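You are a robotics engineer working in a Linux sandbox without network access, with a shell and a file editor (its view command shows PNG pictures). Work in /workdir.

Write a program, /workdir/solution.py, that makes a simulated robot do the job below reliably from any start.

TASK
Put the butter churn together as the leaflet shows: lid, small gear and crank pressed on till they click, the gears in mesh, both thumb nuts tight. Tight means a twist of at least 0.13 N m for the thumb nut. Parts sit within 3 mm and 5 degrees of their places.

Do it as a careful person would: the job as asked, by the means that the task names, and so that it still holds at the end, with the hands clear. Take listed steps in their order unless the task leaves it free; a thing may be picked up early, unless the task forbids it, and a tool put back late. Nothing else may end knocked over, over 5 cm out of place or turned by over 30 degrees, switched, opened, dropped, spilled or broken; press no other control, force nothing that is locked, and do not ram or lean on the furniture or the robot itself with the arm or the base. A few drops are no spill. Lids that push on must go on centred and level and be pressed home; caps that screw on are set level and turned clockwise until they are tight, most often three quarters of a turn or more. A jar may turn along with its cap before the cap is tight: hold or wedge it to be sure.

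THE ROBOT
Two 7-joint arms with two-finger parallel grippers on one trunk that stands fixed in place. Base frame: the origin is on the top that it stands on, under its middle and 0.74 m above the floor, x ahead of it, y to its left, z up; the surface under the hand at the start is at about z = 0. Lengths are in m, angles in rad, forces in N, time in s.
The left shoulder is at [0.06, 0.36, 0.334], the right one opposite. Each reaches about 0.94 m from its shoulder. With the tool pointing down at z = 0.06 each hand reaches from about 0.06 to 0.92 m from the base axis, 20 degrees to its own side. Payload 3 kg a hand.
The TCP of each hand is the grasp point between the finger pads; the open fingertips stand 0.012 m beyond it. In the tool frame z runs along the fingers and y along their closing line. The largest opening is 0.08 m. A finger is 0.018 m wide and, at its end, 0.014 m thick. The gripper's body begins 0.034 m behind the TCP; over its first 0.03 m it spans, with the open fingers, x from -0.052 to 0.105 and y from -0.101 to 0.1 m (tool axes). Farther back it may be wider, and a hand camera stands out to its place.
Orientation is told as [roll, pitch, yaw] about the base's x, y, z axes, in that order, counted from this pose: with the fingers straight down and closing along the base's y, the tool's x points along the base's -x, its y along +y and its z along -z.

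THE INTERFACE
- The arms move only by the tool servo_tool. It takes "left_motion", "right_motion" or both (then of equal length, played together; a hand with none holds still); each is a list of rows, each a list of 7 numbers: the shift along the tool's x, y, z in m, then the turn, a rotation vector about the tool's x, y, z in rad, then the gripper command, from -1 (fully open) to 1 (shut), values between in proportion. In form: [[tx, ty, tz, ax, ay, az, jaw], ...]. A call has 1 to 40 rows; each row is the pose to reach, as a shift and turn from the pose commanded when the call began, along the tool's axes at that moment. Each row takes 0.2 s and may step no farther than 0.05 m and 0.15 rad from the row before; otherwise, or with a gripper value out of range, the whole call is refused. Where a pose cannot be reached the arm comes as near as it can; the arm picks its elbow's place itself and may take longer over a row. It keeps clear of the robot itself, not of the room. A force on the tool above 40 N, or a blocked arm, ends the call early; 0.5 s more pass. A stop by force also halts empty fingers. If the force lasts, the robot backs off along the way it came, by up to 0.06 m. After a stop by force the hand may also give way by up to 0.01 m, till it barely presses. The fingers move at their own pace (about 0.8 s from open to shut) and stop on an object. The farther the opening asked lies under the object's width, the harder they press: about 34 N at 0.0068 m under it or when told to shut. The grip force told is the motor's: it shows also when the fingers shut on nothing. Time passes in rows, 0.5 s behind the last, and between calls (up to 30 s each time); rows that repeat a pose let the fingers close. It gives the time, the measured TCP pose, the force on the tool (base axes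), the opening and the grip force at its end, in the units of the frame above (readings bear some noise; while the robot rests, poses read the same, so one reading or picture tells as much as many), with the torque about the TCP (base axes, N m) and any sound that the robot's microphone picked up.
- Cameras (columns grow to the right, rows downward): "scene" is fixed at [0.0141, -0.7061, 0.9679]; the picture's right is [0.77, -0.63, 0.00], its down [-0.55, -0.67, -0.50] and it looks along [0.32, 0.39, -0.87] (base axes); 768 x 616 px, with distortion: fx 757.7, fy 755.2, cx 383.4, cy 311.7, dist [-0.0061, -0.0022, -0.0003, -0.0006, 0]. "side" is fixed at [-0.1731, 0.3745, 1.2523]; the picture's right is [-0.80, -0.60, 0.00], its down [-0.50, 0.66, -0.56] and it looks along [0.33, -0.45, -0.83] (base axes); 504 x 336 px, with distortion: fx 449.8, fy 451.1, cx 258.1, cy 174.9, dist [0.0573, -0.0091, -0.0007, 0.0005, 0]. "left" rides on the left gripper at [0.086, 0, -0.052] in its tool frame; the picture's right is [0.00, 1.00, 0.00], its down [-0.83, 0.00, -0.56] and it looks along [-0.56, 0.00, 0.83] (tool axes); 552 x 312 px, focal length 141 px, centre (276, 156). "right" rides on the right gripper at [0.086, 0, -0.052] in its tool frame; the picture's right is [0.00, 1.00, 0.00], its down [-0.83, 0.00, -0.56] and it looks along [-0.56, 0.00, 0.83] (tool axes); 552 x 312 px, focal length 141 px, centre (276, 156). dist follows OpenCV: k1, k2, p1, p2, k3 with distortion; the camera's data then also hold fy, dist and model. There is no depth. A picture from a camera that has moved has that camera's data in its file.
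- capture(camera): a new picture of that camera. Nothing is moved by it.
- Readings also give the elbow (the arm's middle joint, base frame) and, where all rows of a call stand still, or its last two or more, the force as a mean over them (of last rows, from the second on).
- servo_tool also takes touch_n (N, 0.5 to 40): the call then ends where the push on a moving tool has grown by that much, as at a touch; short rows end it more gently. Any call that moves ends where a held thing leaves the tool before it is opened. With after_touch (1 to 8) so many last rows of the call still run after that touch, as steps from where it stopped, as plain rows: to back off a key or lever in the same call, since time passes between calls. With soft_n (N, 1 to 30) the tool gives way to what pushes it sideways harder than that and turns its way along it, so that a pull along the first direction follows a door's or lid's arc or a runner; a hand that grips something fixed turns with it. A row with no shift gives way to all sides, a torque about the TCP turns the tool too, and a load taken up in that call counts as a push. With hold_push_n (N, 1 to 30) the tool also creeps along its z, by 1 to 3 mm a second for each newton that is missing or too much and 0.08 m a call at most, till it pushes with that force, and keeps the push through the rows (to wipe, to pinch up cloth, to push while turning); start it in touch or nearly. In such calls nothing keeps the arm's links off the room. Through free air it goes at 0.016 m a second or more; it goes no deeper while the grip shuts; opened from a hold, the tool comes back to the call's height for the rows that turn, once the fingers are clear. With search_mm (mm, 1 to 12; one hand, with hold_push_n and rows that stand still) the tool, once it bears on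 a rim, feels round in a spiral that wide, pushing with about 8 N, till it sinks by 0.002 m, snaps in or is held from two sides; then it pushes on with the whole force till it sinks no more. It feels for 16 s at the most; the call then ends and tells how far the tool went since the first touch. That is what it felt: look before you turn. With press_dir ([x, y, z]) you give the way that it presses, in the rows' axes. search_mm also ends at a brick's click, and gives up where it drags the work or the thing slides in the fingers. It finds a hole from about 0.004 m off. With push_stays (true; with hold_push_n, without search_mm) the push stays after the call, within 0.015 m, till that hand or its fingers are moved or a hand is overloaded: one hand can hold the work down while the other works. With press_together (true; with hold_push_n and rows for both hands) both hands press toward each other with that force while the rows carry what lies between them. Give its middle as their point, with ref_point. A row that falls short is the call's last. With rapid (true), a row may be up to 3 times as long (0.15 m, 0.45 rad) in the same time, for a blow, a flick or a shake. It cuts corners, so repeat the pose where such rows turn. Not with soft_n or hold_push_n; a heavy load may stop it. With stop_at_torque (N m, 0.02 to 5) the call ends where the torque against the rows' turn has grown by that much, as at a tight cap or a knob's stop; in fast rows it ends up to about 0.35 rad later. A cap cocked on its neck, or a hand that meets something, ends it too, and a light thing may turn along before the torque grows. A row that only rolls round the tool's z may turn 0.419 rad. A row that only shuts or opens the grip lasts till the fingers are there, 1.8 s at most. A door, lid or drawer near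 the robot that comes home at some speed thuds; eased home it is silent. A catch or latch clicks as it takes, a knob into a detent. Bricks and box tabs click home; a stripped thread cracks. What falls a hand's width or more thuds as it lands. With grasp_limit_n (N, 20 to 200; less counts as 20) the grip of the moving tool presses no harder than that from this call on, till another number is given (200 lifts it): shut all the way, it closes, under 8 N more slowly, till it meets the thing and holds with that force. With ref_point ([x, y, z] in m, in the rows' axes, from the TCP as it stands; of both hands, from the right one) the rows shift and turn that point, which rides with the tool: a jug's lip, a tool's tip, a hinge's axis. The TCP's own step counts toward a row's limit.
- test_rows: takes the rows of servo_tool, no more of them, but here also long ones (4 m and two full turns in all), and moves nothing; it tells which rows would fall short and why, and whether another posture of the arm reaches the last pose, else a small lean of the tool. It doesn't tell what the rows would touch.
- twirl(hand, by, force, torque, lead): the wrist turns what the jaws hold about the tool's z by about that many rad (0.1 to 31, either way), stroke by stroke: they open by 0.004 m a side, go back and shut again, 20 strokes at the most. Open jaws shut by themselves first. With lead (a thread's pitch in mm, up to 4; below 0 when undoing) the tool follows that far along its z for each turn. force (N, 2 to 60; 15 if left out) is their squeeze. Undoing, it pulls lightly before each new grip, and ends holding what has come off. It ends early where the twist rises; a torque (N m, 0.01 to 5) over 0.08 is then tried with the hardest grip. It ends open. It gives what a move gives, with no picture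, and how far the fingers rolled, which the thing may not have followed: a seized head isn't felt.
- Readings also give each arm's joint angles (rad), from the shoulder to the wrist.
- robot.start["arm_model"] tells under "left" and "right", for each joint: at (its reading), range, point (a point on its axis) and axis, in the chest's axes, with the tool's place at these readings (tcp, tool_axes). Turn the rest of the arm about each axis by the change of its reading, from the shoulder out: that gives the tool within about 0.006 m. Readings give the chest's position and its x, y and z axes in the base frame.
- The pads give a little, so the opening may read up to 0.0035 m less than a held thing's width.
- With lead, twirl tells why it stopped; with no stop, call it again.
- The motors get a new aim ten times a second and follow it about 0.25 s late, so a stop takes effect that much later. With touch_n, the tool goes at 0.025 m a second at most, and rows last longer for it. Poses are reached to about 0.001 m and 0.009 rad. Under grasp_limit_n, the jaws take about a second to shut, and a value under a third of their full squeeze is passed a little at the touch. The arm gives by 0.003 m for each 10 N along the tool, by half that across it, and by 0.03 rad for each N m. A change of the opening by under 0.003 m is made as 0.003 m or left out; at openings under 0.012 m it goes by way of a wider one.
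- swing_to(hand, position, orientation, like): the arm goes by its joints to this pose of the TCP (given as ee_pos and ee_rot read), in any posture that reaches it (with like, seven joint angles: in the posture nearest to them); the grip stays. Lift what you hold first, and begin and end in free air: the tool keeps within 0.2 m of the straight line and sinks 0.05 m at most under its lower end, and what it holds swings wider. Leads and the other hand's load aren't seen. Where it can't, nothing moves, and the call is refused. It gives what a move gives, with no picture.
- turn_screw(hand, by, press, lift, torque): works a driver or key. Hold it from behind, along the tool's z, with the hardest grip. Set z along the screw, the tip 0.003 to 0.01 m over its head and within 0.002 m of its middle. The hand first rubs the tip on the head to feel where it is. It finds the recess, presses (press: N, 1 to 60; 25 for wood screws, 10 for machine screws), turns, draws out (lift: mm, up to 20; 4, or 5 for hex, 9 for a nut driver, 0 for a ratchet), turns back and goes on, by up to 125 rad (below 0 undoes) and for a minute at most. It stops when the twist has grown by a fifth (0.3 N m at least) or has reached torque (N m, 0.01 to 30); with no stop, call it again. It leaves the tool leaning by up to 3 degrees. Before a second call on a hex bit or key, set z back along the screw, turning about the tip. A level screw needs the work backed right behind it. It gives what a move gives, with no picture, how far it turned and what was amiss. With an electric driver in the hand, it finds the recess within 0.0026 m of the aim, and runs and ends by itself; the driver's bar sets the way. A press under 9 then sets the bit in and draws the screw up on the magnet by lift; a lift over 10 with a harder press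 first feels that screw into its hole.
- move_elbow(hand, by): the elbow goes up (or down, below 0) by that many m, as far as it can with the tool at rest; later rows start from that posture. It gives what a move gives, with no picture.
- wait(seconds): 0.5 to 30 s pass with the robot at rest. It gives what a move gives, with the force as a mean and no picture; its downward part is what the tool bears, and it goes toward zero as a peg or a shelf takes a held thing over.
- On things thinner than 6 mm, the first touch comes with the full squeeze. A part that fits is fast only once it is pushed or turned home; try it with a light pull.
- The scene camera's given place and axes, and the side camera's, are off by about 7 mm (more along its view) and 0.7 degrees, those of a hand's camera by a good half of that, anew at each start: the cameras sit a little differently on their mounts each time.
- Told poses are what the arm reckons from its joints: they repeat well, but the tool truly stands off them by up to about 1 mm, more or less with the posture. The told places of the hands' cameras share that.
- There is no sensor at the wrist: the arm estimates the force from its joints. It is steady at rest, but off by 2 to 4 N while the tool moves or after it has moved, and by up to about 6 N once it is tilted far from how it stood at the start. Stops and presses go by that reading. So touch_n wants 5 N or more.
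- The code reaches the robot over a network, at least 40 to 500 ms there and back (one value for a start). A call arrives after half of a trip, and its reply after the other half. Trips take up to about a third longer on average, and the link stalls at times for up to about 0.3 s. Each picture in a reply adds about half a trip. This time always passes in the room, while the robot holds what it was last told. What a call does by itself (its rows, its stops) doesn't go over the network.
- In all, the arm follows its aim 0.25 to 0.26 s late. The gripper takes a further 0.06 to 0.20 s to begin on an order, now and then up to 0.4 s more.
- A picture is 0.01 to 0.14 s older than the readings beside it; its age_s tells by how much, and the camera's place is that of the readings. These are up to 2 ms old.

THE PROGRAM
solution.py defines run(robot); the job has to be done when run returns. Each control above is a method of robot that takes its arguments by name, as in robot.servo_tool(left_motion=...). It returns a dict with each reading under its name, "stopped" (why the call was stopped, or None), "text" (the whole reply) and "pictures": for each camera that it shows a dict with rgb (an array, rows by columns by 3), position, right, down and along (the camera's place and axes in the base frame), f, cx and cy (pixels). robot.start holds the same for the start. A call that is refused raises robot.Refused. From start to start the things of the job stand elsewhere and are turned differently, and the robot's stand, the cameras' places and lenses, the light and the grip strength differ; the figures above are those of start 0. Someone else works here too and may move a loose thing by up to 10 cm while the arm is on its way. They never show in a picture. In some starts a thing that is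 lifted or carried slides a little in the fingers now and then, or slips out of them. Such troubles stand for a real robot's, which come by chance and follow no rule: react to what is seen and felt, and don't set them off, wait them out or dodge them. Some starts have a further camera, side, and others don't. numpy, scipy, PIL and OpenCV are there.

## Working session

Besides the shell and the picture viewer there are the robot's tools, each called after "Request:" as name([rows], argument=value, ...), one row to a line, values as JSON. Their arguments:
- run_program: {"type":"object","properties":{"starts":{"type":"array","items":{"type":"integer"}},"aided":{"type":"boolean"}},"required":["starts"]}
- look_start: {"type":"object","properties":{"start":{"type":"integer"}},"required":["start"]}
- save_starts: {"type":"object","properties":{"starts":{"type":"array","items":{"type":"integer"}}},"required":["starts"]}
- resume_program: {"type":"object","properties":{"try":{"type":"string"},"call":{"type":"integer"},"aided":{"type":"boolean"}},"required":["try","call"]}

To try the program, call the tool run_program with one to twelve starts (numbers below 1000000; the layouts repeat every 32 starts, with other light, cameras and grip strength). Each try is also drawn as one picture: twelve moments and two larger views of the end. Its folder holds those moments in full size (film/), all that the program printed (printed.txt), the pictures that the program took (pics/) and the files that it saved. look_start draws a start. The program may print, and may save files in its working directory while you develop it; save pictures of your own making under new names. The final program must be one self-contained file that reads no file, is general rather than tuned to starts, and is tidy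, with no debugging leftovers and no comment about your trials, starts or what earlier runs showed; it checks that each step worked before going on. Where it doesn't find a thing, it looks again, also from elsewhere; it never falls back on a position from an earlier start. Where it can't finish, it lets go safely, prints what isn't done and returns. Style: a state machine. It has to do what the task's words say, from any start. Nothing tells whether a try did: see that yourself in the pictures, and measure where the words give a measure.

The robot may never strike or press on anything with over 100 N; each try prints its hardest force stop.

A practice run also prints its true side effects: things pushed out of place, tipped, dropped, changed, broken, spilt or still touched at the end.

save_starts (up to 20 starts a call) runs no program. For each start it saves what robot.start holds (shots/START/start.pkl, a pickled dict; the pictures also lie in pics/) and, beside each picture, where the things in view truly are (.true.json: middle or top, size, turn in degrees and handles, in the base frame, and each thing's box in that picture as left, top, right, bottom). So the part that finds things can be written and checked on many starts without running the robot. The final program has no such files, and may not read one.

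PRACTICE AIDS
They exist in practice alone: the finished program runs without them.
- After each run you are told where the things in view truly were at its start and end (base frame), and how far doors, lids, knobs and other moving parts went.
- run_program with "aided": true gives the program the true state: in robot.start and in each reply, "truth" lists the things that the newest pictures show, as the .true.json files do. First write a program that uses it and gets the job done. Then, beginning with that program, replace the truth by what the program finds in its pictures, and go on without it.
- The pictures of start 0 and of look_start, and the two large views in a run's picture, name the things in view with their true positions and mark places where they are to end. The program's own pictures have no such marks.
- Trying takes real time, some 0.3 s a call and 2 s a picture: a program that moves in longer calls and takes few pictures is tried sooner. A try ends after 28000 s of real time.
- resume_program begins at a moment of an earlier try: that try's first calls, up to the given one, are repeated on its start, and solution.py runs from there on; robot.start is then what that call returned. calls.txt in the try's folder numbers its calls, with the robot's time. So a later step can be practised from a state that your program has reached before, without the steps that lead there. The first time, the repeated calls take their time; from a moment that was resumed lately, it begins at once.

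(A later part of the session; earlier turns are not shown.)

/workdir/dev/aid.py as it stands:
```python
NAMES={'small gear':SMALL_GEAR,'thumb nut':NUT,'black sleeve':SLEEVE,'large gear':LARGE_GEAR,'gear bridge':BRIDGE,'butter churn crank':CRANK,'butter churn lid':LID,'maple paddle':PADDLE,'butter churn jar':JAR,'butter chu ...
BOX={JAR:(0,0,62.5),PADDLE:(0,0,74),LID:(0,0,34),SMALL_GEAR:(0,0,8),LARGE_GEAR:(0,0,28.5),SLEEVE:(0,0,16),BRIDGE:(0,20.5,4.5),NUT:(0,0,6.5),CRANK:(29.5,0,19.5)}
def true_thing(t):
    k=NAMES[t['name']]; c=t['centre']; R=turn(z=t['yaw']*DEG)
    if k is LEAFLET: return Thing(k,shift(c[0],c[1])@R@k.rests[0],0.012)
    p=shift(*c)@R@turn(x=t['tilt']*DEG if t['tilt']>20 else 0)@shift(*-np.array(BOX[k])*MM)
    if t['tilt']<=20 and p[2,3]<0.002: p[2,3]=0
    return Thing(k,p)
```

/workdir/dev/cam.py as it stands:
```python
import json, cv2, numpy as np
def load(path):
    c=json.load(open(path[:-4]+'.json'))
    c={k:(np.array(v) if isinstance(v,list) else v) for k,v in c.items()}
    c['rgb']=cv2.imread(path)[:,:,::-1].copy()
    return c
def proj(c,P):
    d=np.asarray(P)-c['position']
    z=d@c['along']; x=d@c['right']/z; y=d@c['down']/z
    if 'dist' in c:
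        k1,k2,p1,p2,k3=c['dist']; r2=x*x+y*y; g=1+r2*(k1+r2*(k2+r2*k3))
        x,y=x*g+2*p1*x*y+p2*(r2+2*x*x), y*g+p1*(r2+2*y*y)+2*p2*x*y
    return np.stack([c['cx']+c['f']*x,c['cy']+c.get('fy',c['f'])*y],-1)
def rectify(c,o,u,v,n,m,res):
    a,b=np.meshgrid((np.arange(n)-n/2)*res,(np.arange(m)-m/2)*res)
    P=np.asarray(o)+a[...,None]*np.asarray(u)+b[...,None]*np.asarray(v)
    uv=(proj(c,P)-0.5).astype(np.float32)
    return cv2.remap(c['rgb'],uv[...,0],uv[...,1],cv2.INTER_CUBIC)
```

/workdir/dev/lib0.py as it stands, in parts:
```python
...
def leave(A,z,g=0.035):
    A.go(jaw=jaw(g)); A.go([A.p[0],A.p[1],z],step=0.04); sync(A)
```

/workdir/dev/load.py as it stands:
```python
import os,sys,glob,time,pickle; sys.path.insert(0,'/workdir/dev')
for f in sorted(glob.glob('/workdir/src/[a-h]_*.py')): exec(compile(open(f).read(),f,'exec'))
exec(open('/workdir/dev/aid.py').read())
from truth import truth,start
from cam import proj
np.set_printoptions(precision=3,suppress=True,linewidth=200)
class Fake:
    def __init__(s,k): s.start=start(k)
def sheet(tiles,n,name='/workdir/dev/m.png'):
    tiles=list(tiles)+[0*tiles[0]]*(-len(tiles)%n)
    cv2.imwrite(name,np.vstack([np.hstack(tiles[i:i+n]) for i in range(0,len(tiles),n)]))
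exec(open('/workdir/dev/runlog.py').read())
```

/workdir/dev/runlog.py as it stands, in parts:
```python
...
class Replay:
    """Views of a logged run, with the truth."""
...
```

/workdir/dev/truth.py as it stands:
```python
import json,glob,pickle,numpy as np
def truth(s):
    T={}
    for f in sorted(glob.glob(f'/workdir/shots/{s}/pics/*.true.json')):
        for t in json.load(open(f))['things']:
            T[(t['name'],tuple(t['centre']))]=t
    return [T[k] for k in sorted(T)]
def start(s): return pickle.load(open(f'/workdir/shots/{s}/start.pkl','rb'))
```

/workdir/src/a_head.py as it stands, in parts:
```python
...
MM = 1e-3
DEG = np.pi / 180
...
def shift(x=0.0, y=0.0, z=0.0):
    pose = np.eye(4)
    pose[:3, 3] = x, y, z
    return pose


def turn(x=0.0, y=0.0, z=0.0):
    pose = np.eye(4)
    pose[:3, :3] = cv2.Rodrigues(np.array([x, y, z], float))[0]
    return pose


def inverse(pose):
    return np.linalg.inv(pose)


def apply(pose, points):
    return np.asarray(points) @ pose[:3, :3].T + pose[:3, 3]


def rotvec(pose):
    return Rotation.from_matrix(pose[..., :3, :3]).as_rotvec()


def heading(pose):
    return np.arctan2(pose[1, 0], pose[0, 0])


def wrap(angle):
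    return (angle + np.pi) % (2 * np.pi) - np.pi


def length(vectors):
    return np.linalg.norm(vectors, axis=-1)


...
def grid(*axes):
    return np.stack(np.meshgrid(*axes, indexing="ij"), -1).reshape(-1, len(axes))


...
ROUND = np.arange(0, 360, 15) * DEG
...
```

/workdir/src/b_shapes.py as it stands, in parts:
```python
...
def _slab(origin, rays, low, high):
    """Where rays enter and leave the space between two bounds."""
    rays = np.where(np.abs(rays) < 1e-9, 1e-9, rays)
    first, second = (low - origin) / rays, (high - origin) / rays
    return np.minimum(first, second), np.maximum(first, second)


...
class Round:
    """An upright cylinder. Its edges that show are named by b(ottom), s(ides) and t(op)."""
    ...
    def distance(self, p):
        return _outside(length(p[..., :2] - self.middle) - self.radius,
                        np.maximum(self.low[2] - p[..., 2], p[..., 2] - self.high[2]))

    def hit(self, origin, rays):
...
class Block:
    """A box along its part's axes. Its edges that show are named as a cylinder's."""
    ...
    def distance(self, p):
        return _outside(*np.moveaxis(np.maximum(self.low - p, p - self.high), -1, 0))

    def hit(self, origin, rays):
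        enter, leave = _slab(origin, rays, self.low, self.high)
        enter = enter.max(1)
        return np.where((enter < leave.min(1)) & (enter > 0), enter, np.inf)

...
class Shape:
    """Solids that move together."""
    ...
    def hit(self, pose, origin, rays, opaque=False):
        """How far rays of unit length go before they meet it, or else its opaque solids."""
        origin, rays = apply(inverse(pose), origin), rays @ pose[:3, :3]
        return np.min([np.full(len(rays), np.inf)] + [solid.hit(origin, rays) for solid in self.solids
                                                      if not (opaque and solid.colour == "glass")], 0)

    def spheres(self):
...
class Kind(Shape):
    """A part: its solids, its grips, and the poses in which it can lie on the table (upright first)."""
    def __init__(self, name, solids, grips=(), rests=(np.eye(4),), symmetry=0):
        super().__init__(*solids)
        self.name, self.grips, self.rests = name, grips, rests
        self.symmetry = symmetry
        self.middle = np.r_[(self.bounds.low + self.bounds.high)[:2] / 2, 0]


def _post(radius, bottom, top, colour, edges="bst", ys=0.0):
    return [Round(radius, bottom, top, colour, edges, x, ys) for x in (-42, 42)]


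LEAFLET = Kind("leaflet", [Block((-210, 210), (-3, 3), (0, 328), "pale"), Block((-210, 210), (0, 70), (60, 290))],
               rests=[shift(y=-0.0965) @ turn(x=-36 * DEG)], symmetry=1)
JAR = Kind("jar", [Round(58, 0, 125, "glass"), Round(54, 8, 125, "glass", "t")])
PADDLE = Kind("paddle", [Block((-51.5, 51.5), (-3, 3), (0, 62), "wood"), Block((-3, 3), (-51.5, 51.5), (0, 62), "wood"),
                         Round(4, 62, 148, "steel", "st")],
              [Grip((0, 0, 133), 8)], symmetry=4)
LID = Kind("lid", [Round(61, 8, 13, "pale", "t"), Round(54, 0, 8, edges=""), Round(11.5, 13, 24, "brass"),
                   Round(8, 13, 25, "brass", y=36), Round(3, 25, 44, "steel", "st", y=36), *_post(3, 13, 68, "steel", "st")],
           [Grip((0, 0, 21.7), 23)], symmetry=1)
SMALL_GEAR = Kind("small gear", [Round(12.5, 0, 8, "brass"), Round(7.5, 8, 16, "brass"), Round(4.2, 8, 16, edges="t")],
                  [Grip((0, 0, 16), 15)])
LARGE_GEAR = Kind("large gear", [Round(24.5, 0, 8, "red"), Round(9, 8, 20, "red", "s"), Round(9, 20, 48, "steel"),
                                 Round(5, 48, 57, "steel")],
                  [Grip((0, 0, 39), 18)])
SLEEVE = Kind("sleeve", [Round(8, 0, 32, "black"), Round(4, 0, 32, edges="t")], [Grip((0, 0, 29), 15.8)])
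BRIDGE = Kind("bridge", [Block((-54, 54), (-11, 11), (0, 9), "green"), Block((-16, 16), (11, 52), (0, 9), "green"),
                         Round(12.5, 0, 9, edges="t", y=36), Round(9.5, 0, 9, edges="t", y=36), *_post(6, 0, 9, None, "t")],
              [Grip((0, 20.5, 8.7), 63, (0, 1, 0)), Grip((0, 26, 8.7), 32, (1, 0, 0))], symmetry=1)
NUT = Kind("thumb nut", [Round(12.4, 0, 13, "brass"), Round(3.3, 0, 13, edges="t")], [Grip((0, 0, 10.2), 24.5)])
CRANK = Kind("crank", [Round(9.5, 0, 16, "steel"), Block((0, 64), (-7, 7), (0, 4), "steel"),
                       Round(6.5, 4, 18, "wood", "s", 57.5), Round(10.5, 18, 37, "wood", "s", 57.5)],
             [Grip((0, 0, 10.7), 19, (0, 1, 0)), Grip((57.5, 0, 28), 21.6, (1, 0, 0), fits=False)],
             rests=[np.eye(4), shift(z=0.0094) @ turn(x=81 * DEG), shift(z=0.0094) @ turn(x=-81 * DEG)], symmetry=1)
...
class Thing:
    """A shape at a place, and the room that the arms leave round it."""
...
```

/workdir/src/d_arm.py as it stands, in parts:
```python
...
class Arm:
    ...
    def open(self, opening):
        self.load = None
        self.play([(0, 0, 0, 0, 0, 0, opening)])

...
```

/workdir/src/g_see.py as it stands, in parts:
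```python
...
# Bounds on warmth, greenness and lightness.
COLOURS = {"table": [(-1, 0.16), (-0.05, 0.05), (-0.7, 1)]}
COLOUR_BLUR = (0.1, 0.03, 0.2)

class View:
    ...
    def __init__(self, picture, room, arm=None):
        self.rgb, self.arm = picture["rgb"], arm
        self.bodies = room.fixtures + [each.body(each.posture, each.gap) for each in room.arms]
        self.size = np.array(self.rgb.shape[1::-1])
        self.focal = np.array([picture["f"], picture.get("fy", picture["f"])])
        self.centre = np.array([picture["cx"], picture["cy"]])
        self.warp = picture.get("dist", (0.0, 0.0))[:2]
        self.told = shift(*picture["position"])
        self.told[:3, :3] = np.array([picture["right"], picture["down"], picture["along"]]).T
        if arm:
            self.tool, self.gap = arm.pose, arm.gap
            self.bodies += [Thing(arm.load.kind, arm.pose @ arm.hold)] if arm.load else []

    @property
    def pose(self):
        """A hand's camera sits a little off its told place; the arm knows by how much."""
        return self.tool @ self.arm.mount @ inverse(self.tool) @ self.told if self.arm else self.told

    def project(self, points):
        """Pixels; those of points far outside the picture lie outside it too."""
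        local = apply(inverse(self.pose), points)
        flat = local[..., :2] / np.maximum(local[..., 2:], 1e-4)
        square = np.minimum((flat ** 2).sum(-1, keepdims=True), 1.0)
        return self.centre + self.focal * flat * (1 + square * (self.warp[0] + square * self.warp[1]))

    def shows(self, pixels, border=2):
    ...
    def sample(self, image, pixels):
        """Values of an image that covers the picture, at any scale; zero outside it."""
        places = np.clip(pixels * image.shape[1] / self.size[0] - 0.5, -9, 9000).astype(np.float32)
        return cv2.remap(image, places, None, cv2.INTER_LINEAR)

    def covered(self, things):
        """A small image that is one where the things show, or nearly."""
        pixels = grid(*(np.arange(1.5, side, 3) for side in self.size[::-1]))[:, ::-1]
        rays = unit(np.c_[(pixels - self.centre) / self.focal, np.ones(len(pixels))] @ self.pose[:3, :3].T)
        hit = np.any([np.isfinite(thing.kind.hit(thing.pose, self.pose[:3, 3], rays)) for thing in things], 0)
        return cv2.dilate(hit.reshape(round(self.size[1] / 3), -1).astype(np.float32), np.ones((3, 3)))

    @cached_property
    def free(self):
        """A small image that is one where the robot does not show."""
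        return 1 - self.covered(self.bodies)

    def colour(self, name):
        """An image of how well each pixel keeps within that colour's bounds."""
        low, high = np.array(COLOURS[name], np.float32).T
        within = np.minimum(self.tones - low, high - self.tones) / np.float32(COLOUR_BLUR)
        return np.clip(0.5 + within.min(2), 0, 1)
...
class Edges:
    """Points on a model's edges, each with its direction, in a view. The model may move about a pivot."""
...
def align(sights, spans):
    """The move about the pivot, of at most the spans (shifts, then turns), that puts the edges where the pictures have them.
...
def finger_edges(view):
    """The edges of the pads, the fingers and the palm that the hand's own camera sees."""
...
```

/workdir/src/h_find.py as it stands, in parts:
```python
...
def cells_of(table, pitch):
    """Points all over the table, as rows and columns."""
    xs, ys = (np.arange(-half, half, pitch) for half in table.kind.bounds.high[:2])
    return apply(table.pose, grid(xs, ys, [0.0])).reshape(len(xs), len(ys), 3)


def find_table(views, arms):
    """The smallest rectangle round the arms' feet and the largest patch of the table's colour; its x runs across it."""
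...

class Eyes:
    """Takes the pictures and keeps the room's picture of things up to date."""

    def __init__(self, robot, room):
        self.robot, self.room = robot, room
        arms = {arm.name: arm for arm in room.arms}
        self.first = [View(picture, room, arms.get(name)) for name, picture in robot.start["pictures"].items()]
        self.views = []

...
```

View /workdir/dev/m.png

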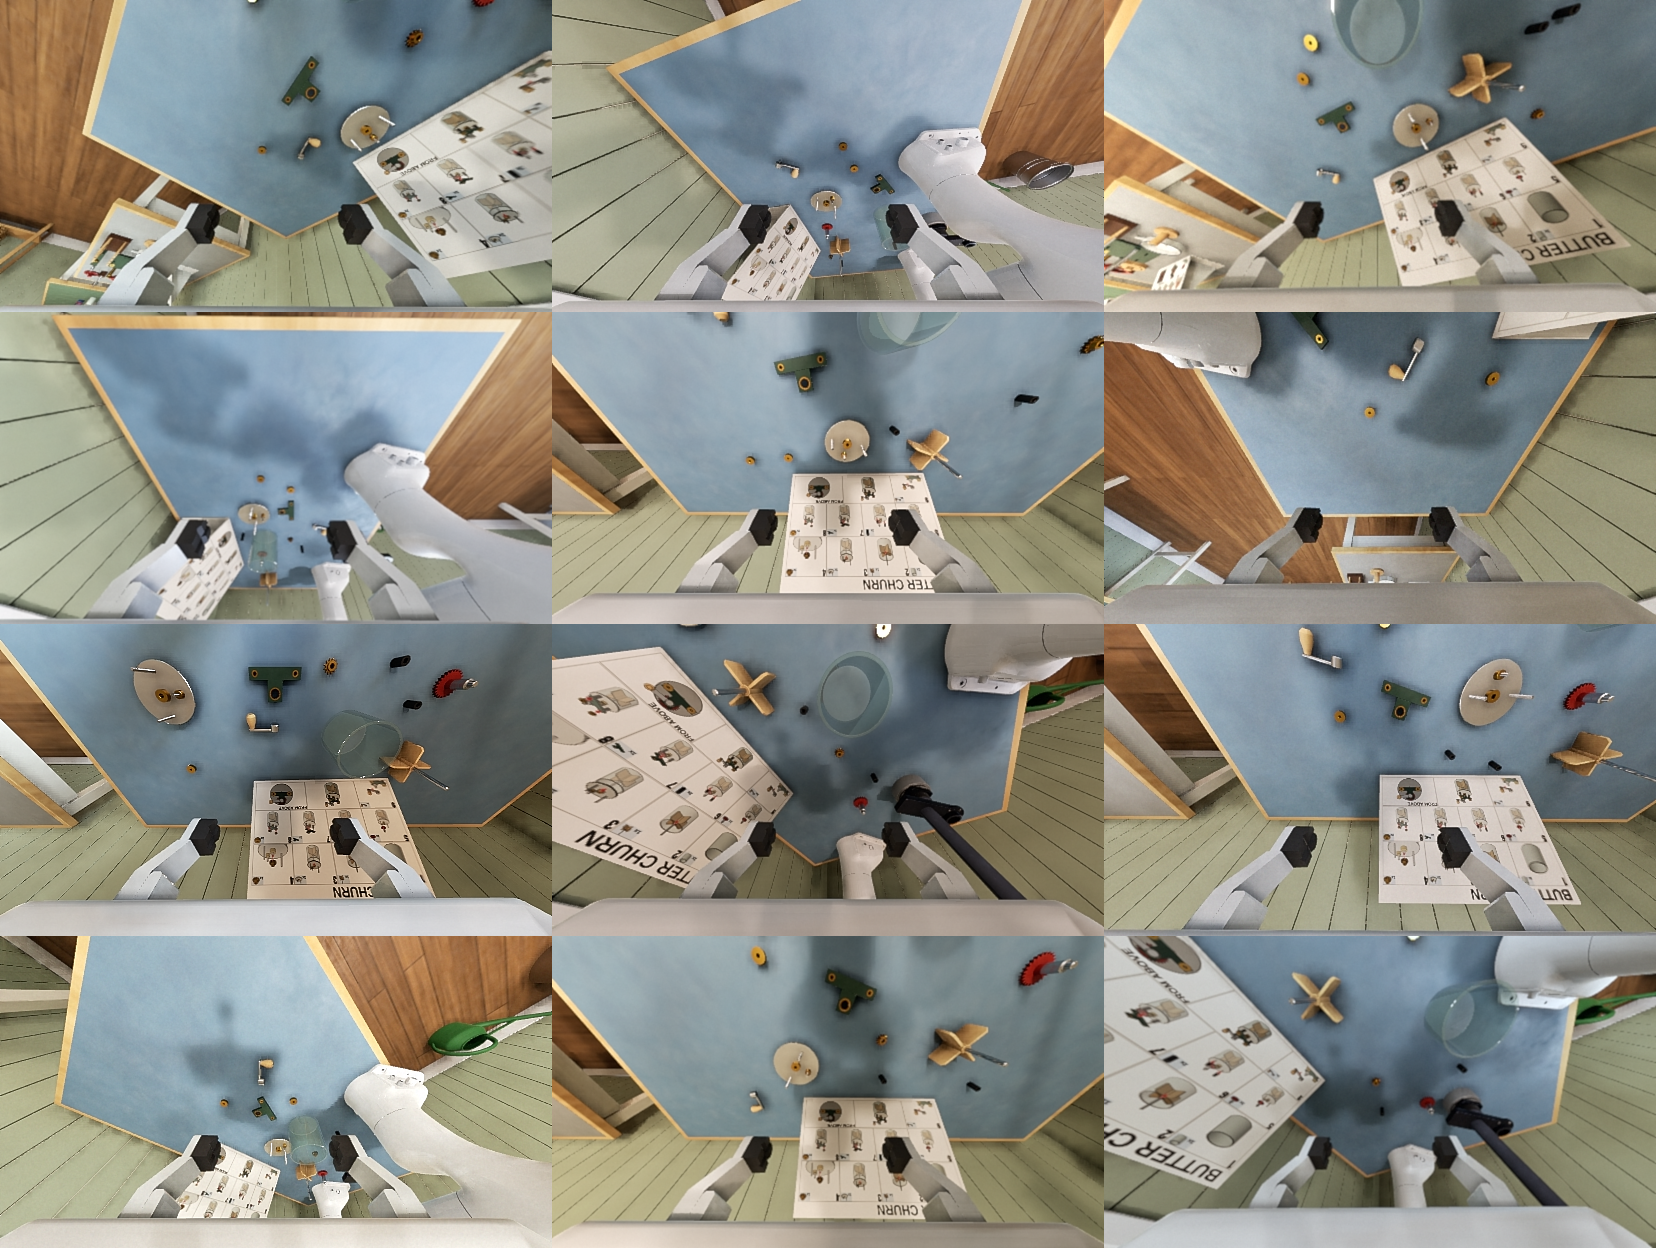

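```bash
cd /workdir && export OMP_NUM_THREADS=1 && python - <<'E'
s=open('src/g_see.py').read()
s=s.replace('''COLOURS = {"table": [(-1, 0.16), (-0.05, 0.05), (-0.7, 1)]}
''','''COLOURS = {"table": [(-1, 0.16), (-0.05, 0.05), (-0.8, 1)], "glass": [(-0.2, 0.4), (0.027, 0.14), (-0.8, 1)],
           "pale": [(0.18, 0.7), (-0.08, 0.05), (-0.5, 2)], "steel": [(0.14, 0.7), (-0.1, 0.05), (-1.2, 2)],
           "wood": [(0.55, 1.4), (-0.01, 0.14), (-1.2, 2)], "brass": [(0.7, 4), (0.03, 1), (-2, 2)],
           "red": [(0.5, 4), (-2, -0.2), (-2, 1)], "green": [(0, 0.8), (0.07, 1), (-1.6, 0.1)],
           "black": [(-1, 0.6), (-0.12, 0.08), (-5, -1)]}
''')
s=s.replace('''    @cached_property
    def slopes(self):''','''    def evidence(self, name):
        """An image that is one where that colour shows and minus one where the bare table does."""
        if name not in self.evidences:
            colour = self.colour(name)
            self.evidences[name] = colour - self.colour("table") * (1 - colour)
        return self.evidences[name]

    @cached_property
    def slopes(self):''')
s=s.replace("        self.rgb, self.arm = picture[\"rgb\"], arm\n","        self.rgb, self.arm = picture[\"rgb\"], arm\n        self.evidences = {}\n")
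open('src/g_see.py','w').write(s)
s=open('src/b_shapes.py').read()
s=s.replace('''        return np.min([np.full(len(rays), np.inf)] + [solid.hit(origin, rays) for solid in self.solids
                                                      if not (opaque and solid.colour == "glass")], 0)
''','''        enter, leave = _slab(origin, rays, self.bounds.low, self.bounds.high)
        near = enter.max(1) <= leave.min(1)
        depths = np.full(len(rays), np.inf)
        for solid in self.solids:
            if not (opaque and solid.colour == "glass"):
                depths[near] = np.minimum(depths[near], solid.hit(origin, rays[near]))
        return depths
''')
s=s.replace('''        self.middle = np.r_[(self.bounds.low + self.bounds.high)[:2] / 2, 0]
''','''        self.middle = np.r_[(self.bounds.low + self.bounds.high)[:2] / 2, 0]

    @cached_property
    def samples(self):
        """Points spread through its solids, by colour; the larger a solid looks, the more it has."""
        spread = (np.arange(1, 200)[:, None] * (0.8192, 0.671, 0.5497) + 0.5) % 1
        found = {}
        for solid in self.solids:
            size = np.sort(solid.high - solid.low)
            points = solid.low + spread * (solid.high - solid.low)
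            points = points[solid.distance(points) < -min(size[0] / 5, 2 * MM)][:int(min(np.sqrt(size[1] * size[2]), 0.15) / MM / 2)]
            if solid.colour:
                found[solid.colour] = np.vstack([found.get(solid.colour, points[:0]), points])
        return found
''')
s=s.replace('''CRANK = Kind("crank", [Round(9.5, 0, 16, "steel"), Block((0, 64), (-7, 7), (0, 4), "steel"),
                       Round(6.5, 4, 18, "wood", "s", 57.5), Round(10.5, 18, 37, "wood", "s", 57.5)],''','''CRANK = Kind("crank", [Round(10.5, 18, 37, "wood", "s", 57.5), Round(6.5, 4, 18, "wood", "s", 57.5),
                       Round(9.5, 0, 16, "steel"), Block((0, 64), (-7, 7), (0, 4), "steel")],''')
open('src/b_shapes.py','w').write(s)
s=open('src/h_find.py').read()
s=s.replace('''class Eyes:''','''class Search:
    """Looks for one kind of thing by its colours, in those parts of the views that nothing else accounts for."""

    def __init__(self, kind, views, others):
        self.kind, self.views, self.others = kind, views, others
        self.masks = [cv2.resize(view.free * (1 - view.covered(others)), tuple(view.size)) for view in views]

    def votes(self, points, colour):
        """For each point, the weighted evidence of all views and the sum of the weights."""
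        votes = weights = 0
        for view, mask in zip(self.views, self.masks):
            pixels = view.project(points)
            weight = view.sample(mask, pixels) * np.minimum(0.16 / ((points - view.pose[:3, 3]) ** 2).sum(-1), 1) ** 1.5
            votes, weights = votes + weight * view.sample(view.evidence(colour), pixels), weights + weight
        return np.array([votes, weights])

    def likeness(self, poses):
        """How well the colours bear out each pose, from minus one to one, and how well it is seen."""
        votes, weights = np.concatenate([self.votes(points @ poses[:, :3, :3].transpose(0, 2, 1) + poses[:, None, :3, 3], colour)
                                         for colour, points in self.kind.samples.items()], 2)
        return (votes / (weights + 0.15)).mean(1), weights.mean(1)

    def candidates(self, table, near=None):
        """Likely poses with their likeness, best first. The search begins at patches of the first solid's colour."""
        solid = self.kind.solids[0]
        anchor, size = (solid.low + solid.high) / 2, np.median(solid.high - solid.low)
        pitch = np.clip(size / 10, 3 * MM, 12 * MM)
        cells = cells_of(table, pitch)
        allowed = length(cells - near) < 0.2 if near is not None else np.ones(cells.shape[:2], bool)
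        votes, weights = self.votes(cells + (0, 0, apply(self.kind.rests[-1], anchor)[2]), solid.colour)
        patches = cv2.GaussianBlur(votes / (weights + 0.15), (0, 0), size / pitch / 4)
        yaws = ROUND[:len(ROUND) // self.kind.symmetry] if self.kind.symmetry else [0.0]
        turns = np.array([turn(z=yaw) @ shift(*-apply(rest, anchor)[:2]) @ rest for rest in self.kind.rests for yaw in yaws])
        found = []
        while len(found) < 5 and patches[allowed].max(initial=-1) > -0.3:
            seed = cells[allowed][patches[allowed].argmax()]
            allowed &= length(cells - seed) > size
            poses = np.array([shift(*seed[:2] + offset) for offset in grid(*[np.arange(-4, 5, 2) * pitch] * 2)])[:, None] @ turns
            for scale in (1, 1, 0.5):
                poses = poses.reshape(-1, 4, 4)
                scores = self.likeness(poses)[0]
                best = poses[scores.argmax()]
                about = shift(*apply(best, anchor)[:2])
                poses = np.array([about @ shift(x, y) @ turn(z=yaw) @ inverse(about) @ best
                                  for x, y, yaw in grid(*[(0, -1, 1)] * 3) * (pitch, pitch, 5 * DEG) * scale])
            found.append((scores.max(), best))
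        return sorted(found, key=lambda pair: -pair[0])


class Eyes:''')
open('src/h_find.py','w').write(s)
s=open('src/g_see.py').read()
s=s.replace('''        hit = np.any([np.isfinite(thing.kind.hit(thing.pose, self.pose[:3, 3], rays)) for thing in things], 0)
''','''        hit = np.zeros(len(rays), bool)
        for thing in things:
            hit |= np.isfinite(thing.kind.hit(thing.pose, self.pose[:3, 3], rays))
''')
s=s.replace('''    @property
    def pose(self):
        """A hand's camera sits a little off its told place; the arm knows by how much."""
        return self.tool @ self.arm.mount @ inverse(self.tool) @ self.told if self.arm else self.told
''','''    @property
    def pose(self):
        """A hand's camera sits a little off its told place; the arm knows by how much."""
        return self.tool @ self.arm.mount @ self.seat if self.arm else self.told
''')
s=s.replace("            self.tool, self.gap = arm.pose, arm.gap\n","            self.tool, self.gap, self.seat = arm.pose, arm.gap, inverse(arm.pose) @ self.told\n")
open('src/g_see.py','w').write(s)
E
cat > dev/t12.py <<'E'
exec(open('/workdir/dev/load.py').read())
for path in sys.argv[1:]:
    R=Replay(path); true=[true_thing(t) for t in R.T.values()]; table=find_table(R.eyes.first+R.views,R.arms); t0=time.time()
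    for a in R.arms:
        v=next(x for x in R.eyes.first if x.arm is a); d,q=align([Edges(v,finger_edges(v),v.tool)],[0.011]*3+[0]*3); a.mount=inverse(d)@a.mount
    found=[]; out=path[-2:]+' '
    for kind,n in ((LEAFLET,1),(PADDLE,1),(LID,1),(JAR,1),(LARGE_GEAR,1),(BRIDGE,1),(CRANK,1),(SLEEVE,2),(NUT,3)):
        C=Search(kind,R.views,found).candidates(table); out+=f'|{kind.name[:3]} '
        for sc,p in C[:n]:
            t=min([t for t in true if t.kind is kind or kind is NUT and t.kind is SMALL_GEAR],key=lambda t:length(t.pose[:3,3]-p[:3,3]))
            ang=0 if not kind.symmetry else wrap(heading(p@inverse(t.pose))*kind.symmetry)/kind.symmetry/DEG if kind is PADDLE else length(rotvec(inverse(t.pose)@p))/DEG
            out+=f'{sc:.2f}:{length(t.pose[:3,3]-p[:3,3])*1e3:.0f}'+(f'/{ang:.0f} ' if kind.symmetry else ' '); found.append(Thing(kind,p))
        if len(C)>n: out+=f'({C[n][0]:.2f})'
    print(out,f'{time.time()-t0:.0f}s',flush=True)
E
python dev/t12.py runs/018* runs/019_start3* > /tmp/a.txt & python dev/t12.py runs/019_start[45]* > /tmp/b.txt; wait; cat /tmp/a.txt /tmp/b.txt
```

```text
33 |lea 0.89:204/128 (0.54)|pad 0.80:479/34 (0.79)|lid 0.80:8/7 (0.71)|jar 0.84:8 (0.36)|lar 0.69:5 (0.31)|bri 0.63:3/1 (0.63)|cra 0.64:513/13 (0.63)|sle 0.86:92 0.83:1 (0.82)|thu 0.86:237 0.80:278 0.77:263 (0.76) 10s
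38 |lea 0.91:249/150 (0.62)|pad 0.82:2/1 (0.71)|lid 0.79:382/113 (0.79)|jar 0.48:820 (0.46)|lar 0.77:2 (0.31)|bri 0.71:2/0 (0.71)|cra 0.83:3/3 (0.63)|sle 0.90:234 0.90:234 (0.89)|thu 0.86:5 0.84:2 0.82:2 (0.72) 42s
39 |lea 0.77:132/124 (0.62)|pad 0.78:3/-3 (0.60)|lid 0.69:245/134 (0.65)|jar 0.17:745 (0.15)|lar 0.72:7 (0.00)|bri 0.61:2/1 (0.61)|cra 0.71:846/148 (0.71)|sle 0.75:120 0.73:2 (0.69)|thu 0.87:5 0.87:3 0.86:292 (0.66) 6s
44 |lea 0.90:244/154 (0.54)|pad 0.77:2/2 (0.73)|lid 0.85:6/6 (0.80)|jar 0.47:2 (0.36)|lar 0.75:2 (0.33)|bri 0.80:997/51 (0.60)|cra 0.88:4/7 (0.64)|sle 0.84:4 0.72:1 (0.46)|thu 0.67:356 0.65:364 0.64:437 (0.64) 30s
32 |lea 0.79:31/4 (0.56)|pad 0.72:6/0 (0.64)|lid 0.76:9/16 (0.23)|jar 0.78:10 (0.37)|lar 0.50:3 (0.00)|bri 0.56:2/1 (0.56)|cra 0.56:1034/167 (0.55)|sle 0.64:2 0.64:125 (0.62)|thu 0.77:4 0.74:314 0.72:305 (0.70) 12s
34 |lea 0.88:227/145 (0.47)|pad 0.78:3/0 (0.54)|lid 0.76:422/29 (0.73)|jar 0.68:11 (0.09)|lar 0.75:3 (0.01)|bri 0.59:1/1 (0.59)|cra 0.89:2/4 (0.49)|sle 0.76:174 0.72:0 (0.70)|thu 0.88:3 0.85:0 0.66:1 (0.53) 8s
41 |lea 0.85:207/121 (0.55)|pad 0.77:4/1 (0.70)|lid 0.83:3/1 (0.68)|jar 0.81:12 (0.16)|lar 0.74:2 (0.34)|bri 0.63:4/5 (0.62)|cra 0.91:5/6 (0.84)|sle 0.88:158 0.88:158 (0.88)|thu 0.83:2 0.80:4 0.55:3 (0.50) 10s
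45 |lea 0.87:233/145 (0.56)|pad 0.80:3/-1 (0.66)|lid 0.80:6/2 (0.76)|jar 0.38:14 (0.28)|lar 0.79:5 (0.31)|bri 0.68:1/2 (0.68)|cra 0.88:3/4 (0.73)|sle 0.95:2 0.86:1 (0.84)|thu 0.85:3 0.73:604 0.72:606 (0.67) 8s
47 |lea 0.83:216/155 (0.47)|pad 0.74:664/35 (0.73)|lid 0.83:5/3 (0.75)|jar 0.67:855 (0.47)|lar 0.62:2 (0.00)|bri 0.68:1/1 (0.66)|cra 0.77:374/81 (0.74)|sle 0.88:2 0.79:0 (0.44)|thu 0.92:244 0.91:269 0.90:255 (0.90) 12s
53 |lea 0.87:222/167 (0.58)|pad 0.71:3/0 (0.66)|lid 0.77:228/28 (0.76)|jar 0.72:9 (0.44)|lar 0.73:3 (0.00)|bri 0.63:2/0 (0.62)|cra 0.64:541/137 (0.44)|sle 0.84:3 0.81:0 (0.81)|thu 0.83:178 0.73:5 0.72:4 (0.69) 12s
57 |lea 0.85:20/5 (0.50)|pad 0.75:716/-4 (0.72)|lid 0.76:4/4 (0.23)|jar 0.82:10 (0.22)|lar 0.53:2 (0.00)|bri 0.56:3/3 (0.55)|cra 0.60:581/92 (0.59)|sle 0.71:1 0.62:1 (0.23)|thu 0.90:183 0.89:173 0.85:176 (0.82) 14s
58 |lea 0.88:239/161 (0.62)|pad 0.80:2/-1 (0.61)|lid 0.78:5/5 (0.75)|jar 0.72:5 (0.15)|lar 0.78:2 (0.32)|bri 0.55:2/2 (0.55)|cra 0.79:2/1 (0.62)|sle 0.94:2 0.79:305 (0.79)|thu 0.76:2 0.75:1 0.69:3 (0.64) 11s
```

```bash
cd /workdir && export OMP_NUM_THREADS=1 && python - <<'E'
s=open('src/h_find.py').read()
a=s.index('class Search:'); b=s.index('class Eyes:')
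s=s[:a]+'''def flat_moves(xs, ys, yaws, about=(0.0, 0.0)):
    return np.array([shift(*np.add(about, (x, y))) @ turn(z=yaw) @ shift(*np.negative(about)) for x, y, yaw in product(xs, ys, yaws)])


class Search:
    """Looks for one kind of thing by its colours, in those parts of the views that nothing else accounts for."""

    def __init__(self, kind, views, table, others):
        self.kind, self.views, self.table = kind, views, table
        inner = Thing(Shape(Block(*np.c_[table.kind.bounds.low + 0.03, table.kind.bounds.high - 0.03][:2] / MM, (-1, 0))), table.pose)
        self.masks = [cv2.resize(view.free * (1 - view.covered(others)) * (1 if kind is LEAFLET else view.covered([inner])),
                                 tuple(view.size)) for view in views]

    def votes(self, points, colour):
        """For each point, the evidence of all views, and how well they see it."""
        votes = weights = 0
        for view, mask in zip(self.views, self.masks):
            pixels = view.project(points)
            weight = view.sample(mask, pixels) * np.minimum(0.16 / ((points - view.pose[:3, 3]) ** 2).sum(-1), 1) ** 1.5
            votes, weights = votes + weight * view.sample(view.evidence(colour), pixels), weights + weight
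        return np.array([votes / (weights + 0.15), weights])

    def likeness(self, pose, moves):
        """How well the colours bear out the pose after each move (at best one), and how well it is seen there."""
        def votes(points, colour):
            return self.votes(points @ moves[:, :3, :3].transpose(0, 2, 1) + moves[:, None, :3, 3], colour)

        samples = {colour: apply(pose, points) for colour, points in self.kind.samples.items()}
        inside = np.concatenate([votes(points, colour) for colour, points in samples.items()], 2).mean(2)
        footprint = np.vstack(list(samples.values())) * (1, 1, 0)
        outwards = np.c_[np.cos(ROUND), np.sin(ROUND), 0 * ROUND]
        rim = footprint[(footprint @ outwards.T).argmax(0)] + outwards * (8 * MM + np.ptp(footprint, axis=0).max() / 15)
        return 0.7 * inside[0] + 0.3 * votes(rim, "table")[0].mean(1), inside[1]

    def candidates(self, rest, near=None):
        """Likely poses, each with its likeness. The search begins at patches of the first solid's colour."""
        solid = self.kind.solids[0]
        anchor, size = apply(rest, (solid.low + solid.high) / 2), np.median(solid.high - solid.low)
        pitch = np.clip(size / 10, 3 * MM, 15 * MM)
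        cells = cells_of(self.table, pitch)
        allowed = length(cells - near) < 0.2 if near is not None else np.ones(cells.shape[:2], bool)
        votes = self.votes(cells + (0, 0, anchor[2]), solid.colour)[0]
        patches = cv2.GaussianBlur(votes, (0, 0), size / pitch / 4) - 0.3 * cv2.GaussianBlur(votes, (0, 0), size / pitch)
        yaws = ROUND[:len(ROUND) // self.kind.symmetry] if self.kind.symmetry else [0.0]
        steps = np.array([0, -1, 1])
        found = []
        while len(found) < 5 and patches[allowed].max(initial=-1) > 0:
            seed = cells[allowed][patches[allowed].argmax()]
            allowed &= length(cells - seed) > size
            pose = shift(*(seed - anchor)[:2]) @ rest
            for scale, turns in ((2.5, yaws), (1.5, steps * 8 * DEG), (1, steps * 4 * DEG), (0.5, steps * 2 * DEG)):
                moves = flat_moves(steps * scale * pitch, steps * scale * pitch, turns, apply(pose @ inverse(rest), anchor)[:2])
                scores = self.likeness(pose, moves)[0]
                pose = moves[scores.argmax()] @ pose
            found.append((scores.max(), pose))
        return found

    def best(self, near=None):
        found = [pair for rest in self.kind.rests for pair in self.candidates(rest, near)]
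        return sorted(found, key=lambda pair: -pair[0])


'''+s[b:]
open('src/h_find.py','w').write(s)
s=open('src/g_see.py').read()
s=s.replace('''self.evidences[name] = colour - self.colour("table") * (1 - colour)''','''self.evidences[name] = colour - (1 - colour) * (1 if name == "table" else self.colour("table"))''')
open('src/g_see.py','w').write(s)
E
sed -i 's/Search(kind,R.views,found).candidates(table)/Search(kind,R.views,table,found).best()/' dev/t12.py
python dev/t12.py runs/018* runs/019_start3* > /tmp/a.txt & python dev/t12.py runs/019_start[45]* > /tmp/b.txt; wait; cat /tmp/a.txt /tmp/b.txt
```

```text
33 |lea 0.70:188/142 (0.37)|pad 0.71:2/3 (0.18)|lid 0.81:1/3 (0.46)|jar 0.77:16 (0.15)|lar 0.67:2 (0.12)|bri 0.68:9/4 (0.68)|cra 0.84:4/2 (0.68)|sle 0.77:2 0.75:2 (0.55)|thu 0.76:2 0.69:2 0.56:3 (0.12) 16s
38 |lea 0.58:210/94 (0.46)|pad 0.76:1/2 (0.23)|lid 0.83:5/1 (0.50)|jar 0.41:5 (0.22)|lar 0.68:3 (0.13)|bri 0.75:1/1 (0.67)|cra 0.80:1/2 (0.57)|sle 0.82:3 0.77:3 (0.51)|thu 0.76:4 0.75:4 0.72:2 (0.16) 49s
39 |lea 0.62:106/164 (0.45)|pad 0.74:2/1 (0.26)|lid 0.73:4/125 (0.36)|jar 0.16:94 (0.13)|lar 0.18:190 (0.13)|bri 0.69:4/1 (0.68)|cra 0.62:5/5 (0.61)|sle 0.70:4 0.66:3 (0.50)|thu 0.81:7 0.80:5 0.58:4 (0.23) 6s
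44 |lea 0.51:194/78 (0.34)|pad 0.68:5/0 (0.19)|lid 0.82:2/176 (0.54)|jar 0.56:2 (0.11)|lar 0.64:1 (0.16)|bri 0.70:4/2 (0.70)|cra 0.82:4/5 (0.53)|sle 0.75:4 0.72:3 (0.42)|thu 0.72:2 0.72:4 0.70:2 (0.11) 40s
32 |lea 0.60:4/2 (0.22)|pad 0.70:6/1 (0.22)|lid 0.81:5/4 (0.15)|jar 0.73:8 (0.16)|lar 0.51:5 (0.12)|bri 0.64:4/2 (0.62)|cra 0.70:3/4 (0.42)|sle 0.64:3 0.55:2 (0.54)|thu 0.64:5 0.58:4 0.38:4 (0.10) 14s
34 |lea 0.59:191/148 (0.33)|pad 0.71:2/3 (0.19)|lid 0.66:2/178 (0.42)|jar 0.66:6 (0.17)|lar 0.64:3 (0.13)|bri 0.63:6/3 (0.63)|cra 0.86:2/4 (0.53)|sle 0.77:2 0.73:1 (0.56)|thu 0.80:1 0.73:0 0.70:0 (0.08) 16s
41 |lea 0.54:260/126 (0.41)|pad 0.46:1/1 (0.28)|lid 0.77:5/51 (0.38)|jar 0.72:8 (0.17)|lar 0.51:2 (0.13)|bri 0.70:4/3 (0.70)|cra 0.90:4/3 (0.57)|sle 0.78:2 0.75:3 (0.47)|thu 0.73:3 0.72:3 0.57:2 (0.13) 11s
45 |lea 0.54:210/169 (0.35)|pad 0.75:2/1 (0.15)|lid 0.78:2/0 (0.45)|jar 0.47:17 (0.28)|lar 0.68:2 (0.12)|bri 0.72:6/2 (0.71)|cra 0.81:6/7 (0.54)|sle 0.81:1 0.73:4 (0.57)|thu 0.75:4 0.55:3 0.53:2 (0.06) 12s
47 |lea 0.59:218/158 (0.33)|pad 0.67:1/0 (0.21)|lid 0.82:5/146 (0.45)|jar 0.44:10 (0.21)|lar 0.51:2 (0.13)|bri 0.73:2/1 (0.70)|cra 0.82:2/3 (0.55)|sle 0.78:2 0.76:1 (0.49)|thu 0.81:1 0.71:1 0.58:1 (0.11) 17s
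53 |lea 0.61:239/158 (0.35)|pad 0.68:3/-1 (0.15)|lid 0.80:5/4 (0.48)|jar 0.69:9 (0.50)|lar 0.64:1 (0.15)|bri 0.68:2/1 (0.65)|cra 0.66:3/5 (0.43)|sle 0.76:3 0.75:2 (0.55)|thu 0.66:3 0.63:2 0.59:3 (0.05) 11s
57 |lea 0.54:276/128 (0.32)|pad 0.67:2/2 (0.22)|lid 0.82:1/8 (0.43)|jar 0.72:4 (0.15)|lar 0.50:1 (0.14)|bri 0.63:5/3 (0.61)|cra 0.72:2/1 (0.48)|sle 0.67:1 0.64:0 (0.63)|thu 0.71:2 0.62:2 0.55:2 (0.05) 15s
58 |lea 0.59:254/155 (0.35)|pad 0.76:1/-0 (0.15)|lid 0.79:5/173 (0.47)|jar 0.70:12 (0.11)|lar 0.63:4 (0.11)|bri 0.65:5/1 (0.65)|cra 0.76:2/1 (0.53)|sle 0.72:6 0.71:7 (0.64)|thu 0.72:2 0.71:2 0.64:1 (0.08) 13s
```

```bash
cd /workdir && export OMP_NUM_THREADS=1 && python -m cProfile -s tottime dev/t12.py runs/018_start38 | head -16 | cut -c1-150; cat > dev/t13.py <<'E'
exec(open('/workdir/dev/load.py').read())
tiles=[]
for path in sys.argv[1:]:
    R=Replay(path); true=[true_thing(t) for t in R.T.values()]; table=find_table(R.eyes.first+R.views,R.arms)
    lf=[t for t in true if t.kind is LEAFLET][0]
    S=Search(LEAFLET,R.views,table,[]); print(path,S.likeness(lf.pose,np.eye(4)[None]),[(round(s,2),(p[:3,3]-lf.pose[:3,3]).round(2)) for s,p in S.best()[:2]])
    S=Search(SLEEVE,R.views,table,[t for t in true]); B=S.best(); print([(round(s,2),p[:2,3].round(2)) for s,p in B[:3]])
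    cells=cells_of(table,0.004); row=[]
    for kind,c,z,oth in ((LEAFLET,'pale',0.13,[]),(JAR,'glass',0.06,[t for t in true if t.kind in (LEAFLET,LID,PADDLE)]),(SLEEVE,'black',0.016,[t for t in true if t.kind is not SLEEVE])):
        row.append(np.uint8(127+127*Search(kind,R.views,table,oth).votes(cells+(0,0,z),c)[0])[::-1,::-1])
    tiles+= [cv2.resize(r,(400,240)) for r in row]
sheet(tiles,3)
E
python dev/t13.py runs/018_start39 runs/019_start57 runs/019_start58 runs/018_start38
```

```text
38 |lea 0.58:210/94 (0.46)|pad 0.76:1/2 (0.23)|lid 0.83:5/1 (0.50)|jar 0.41:5 (0.22)|lar 0.68:3 (0.13)|bri 0.75:1/1 (0.67)|cra 0.80:1/2 (0.57)|sle 0.8
         2602518 function calls (2587829 primitive calls) in 75.509 seconds

   Ordered by: internal time

   ncalls  tottime  percall  cumtime  percall filename:lineno(function)
    76160   28.589    0.000   28.589    0.000 {method 'reduce' of 'numpy.ufunc' objects}
    27903    7.677    0.000   15.844    0.001 g_see.py:36(project)
      850    6.225    0.007   20.498    0.024 g_see.py:65(colour)
      591    4.113    0.007   46.948    0.079 h_find.py:42(votes)
    31053    3.495    0.000    3.506    0.000 a_head.py:43(apply)
      153    3.081    0.020    3.362    0.022 b_shapes.py:99(hit)
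    55723    2.782    0.000    2.782    0.000 {remap}
     9601    2.501    0.000    2.504    0.000 b_shapes.py:9(_slab)
    55723    2.139    0.000    6.706    0.000 g_see.py:46(sample)
     2370    1.492    0.001   16.913    0.007 b_shapes.py:123(hit)
runs/018_start39 (array([0.457]), array([0.639])) [(np.float64(0.62), array([0.09, 0.07, 0.  ])), (np.float64(0.43), array([ 0.31, -0.04,  0.  ]))]
[(np.float64(0.5), array([0.03, 0.05])), (np.float64(0.37), array([-0.1 , -0.01])), (np.float64(0.29), array([-0.17,  0.  ]))]
runs/019_start57 (array([0.591]), array([2.411])) [(np.float64(0.55), array([ 0.23, -0.16,  0.  ])), (np.float64(0.31), array([0.24, 0.18, 0.  ]))]
[(np.float64(0.63), array([ 0.39, -0.03])), (np.float64(0.59), array([ 0.4 , -0.03])), (np.float64(0.33), array([ 0.39, -0.06]))]
runs/019_start58 (array([0.577]), array([2.638])) [(np.float64(0.58), array([0.15, 0.21, 0.  ])), (np.float64(0.35), array([0.36, 0.02, 0.  ]))]
[(np.float64(0.46), array([0.23, 0.08])), (np.float64(0.41), array([0.54, 0.17])), (np.float64(0.4), array([ 0.43, -0.14]))]
runs/018_start38 (array([0.609]), array([4.121])) [(np.float64(0.62), array([ 0.17, -0.12,  0.  ])), (np.float64(0.45), array([-0.34, -0.88,  0.  ]))]
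[(np.float64(0.53), array([0.45, 0.07])), (np.float64(0.48), array([0.45, 0.1 ])), (np.float64(0.46), array([0.44, 0.12]))]
```

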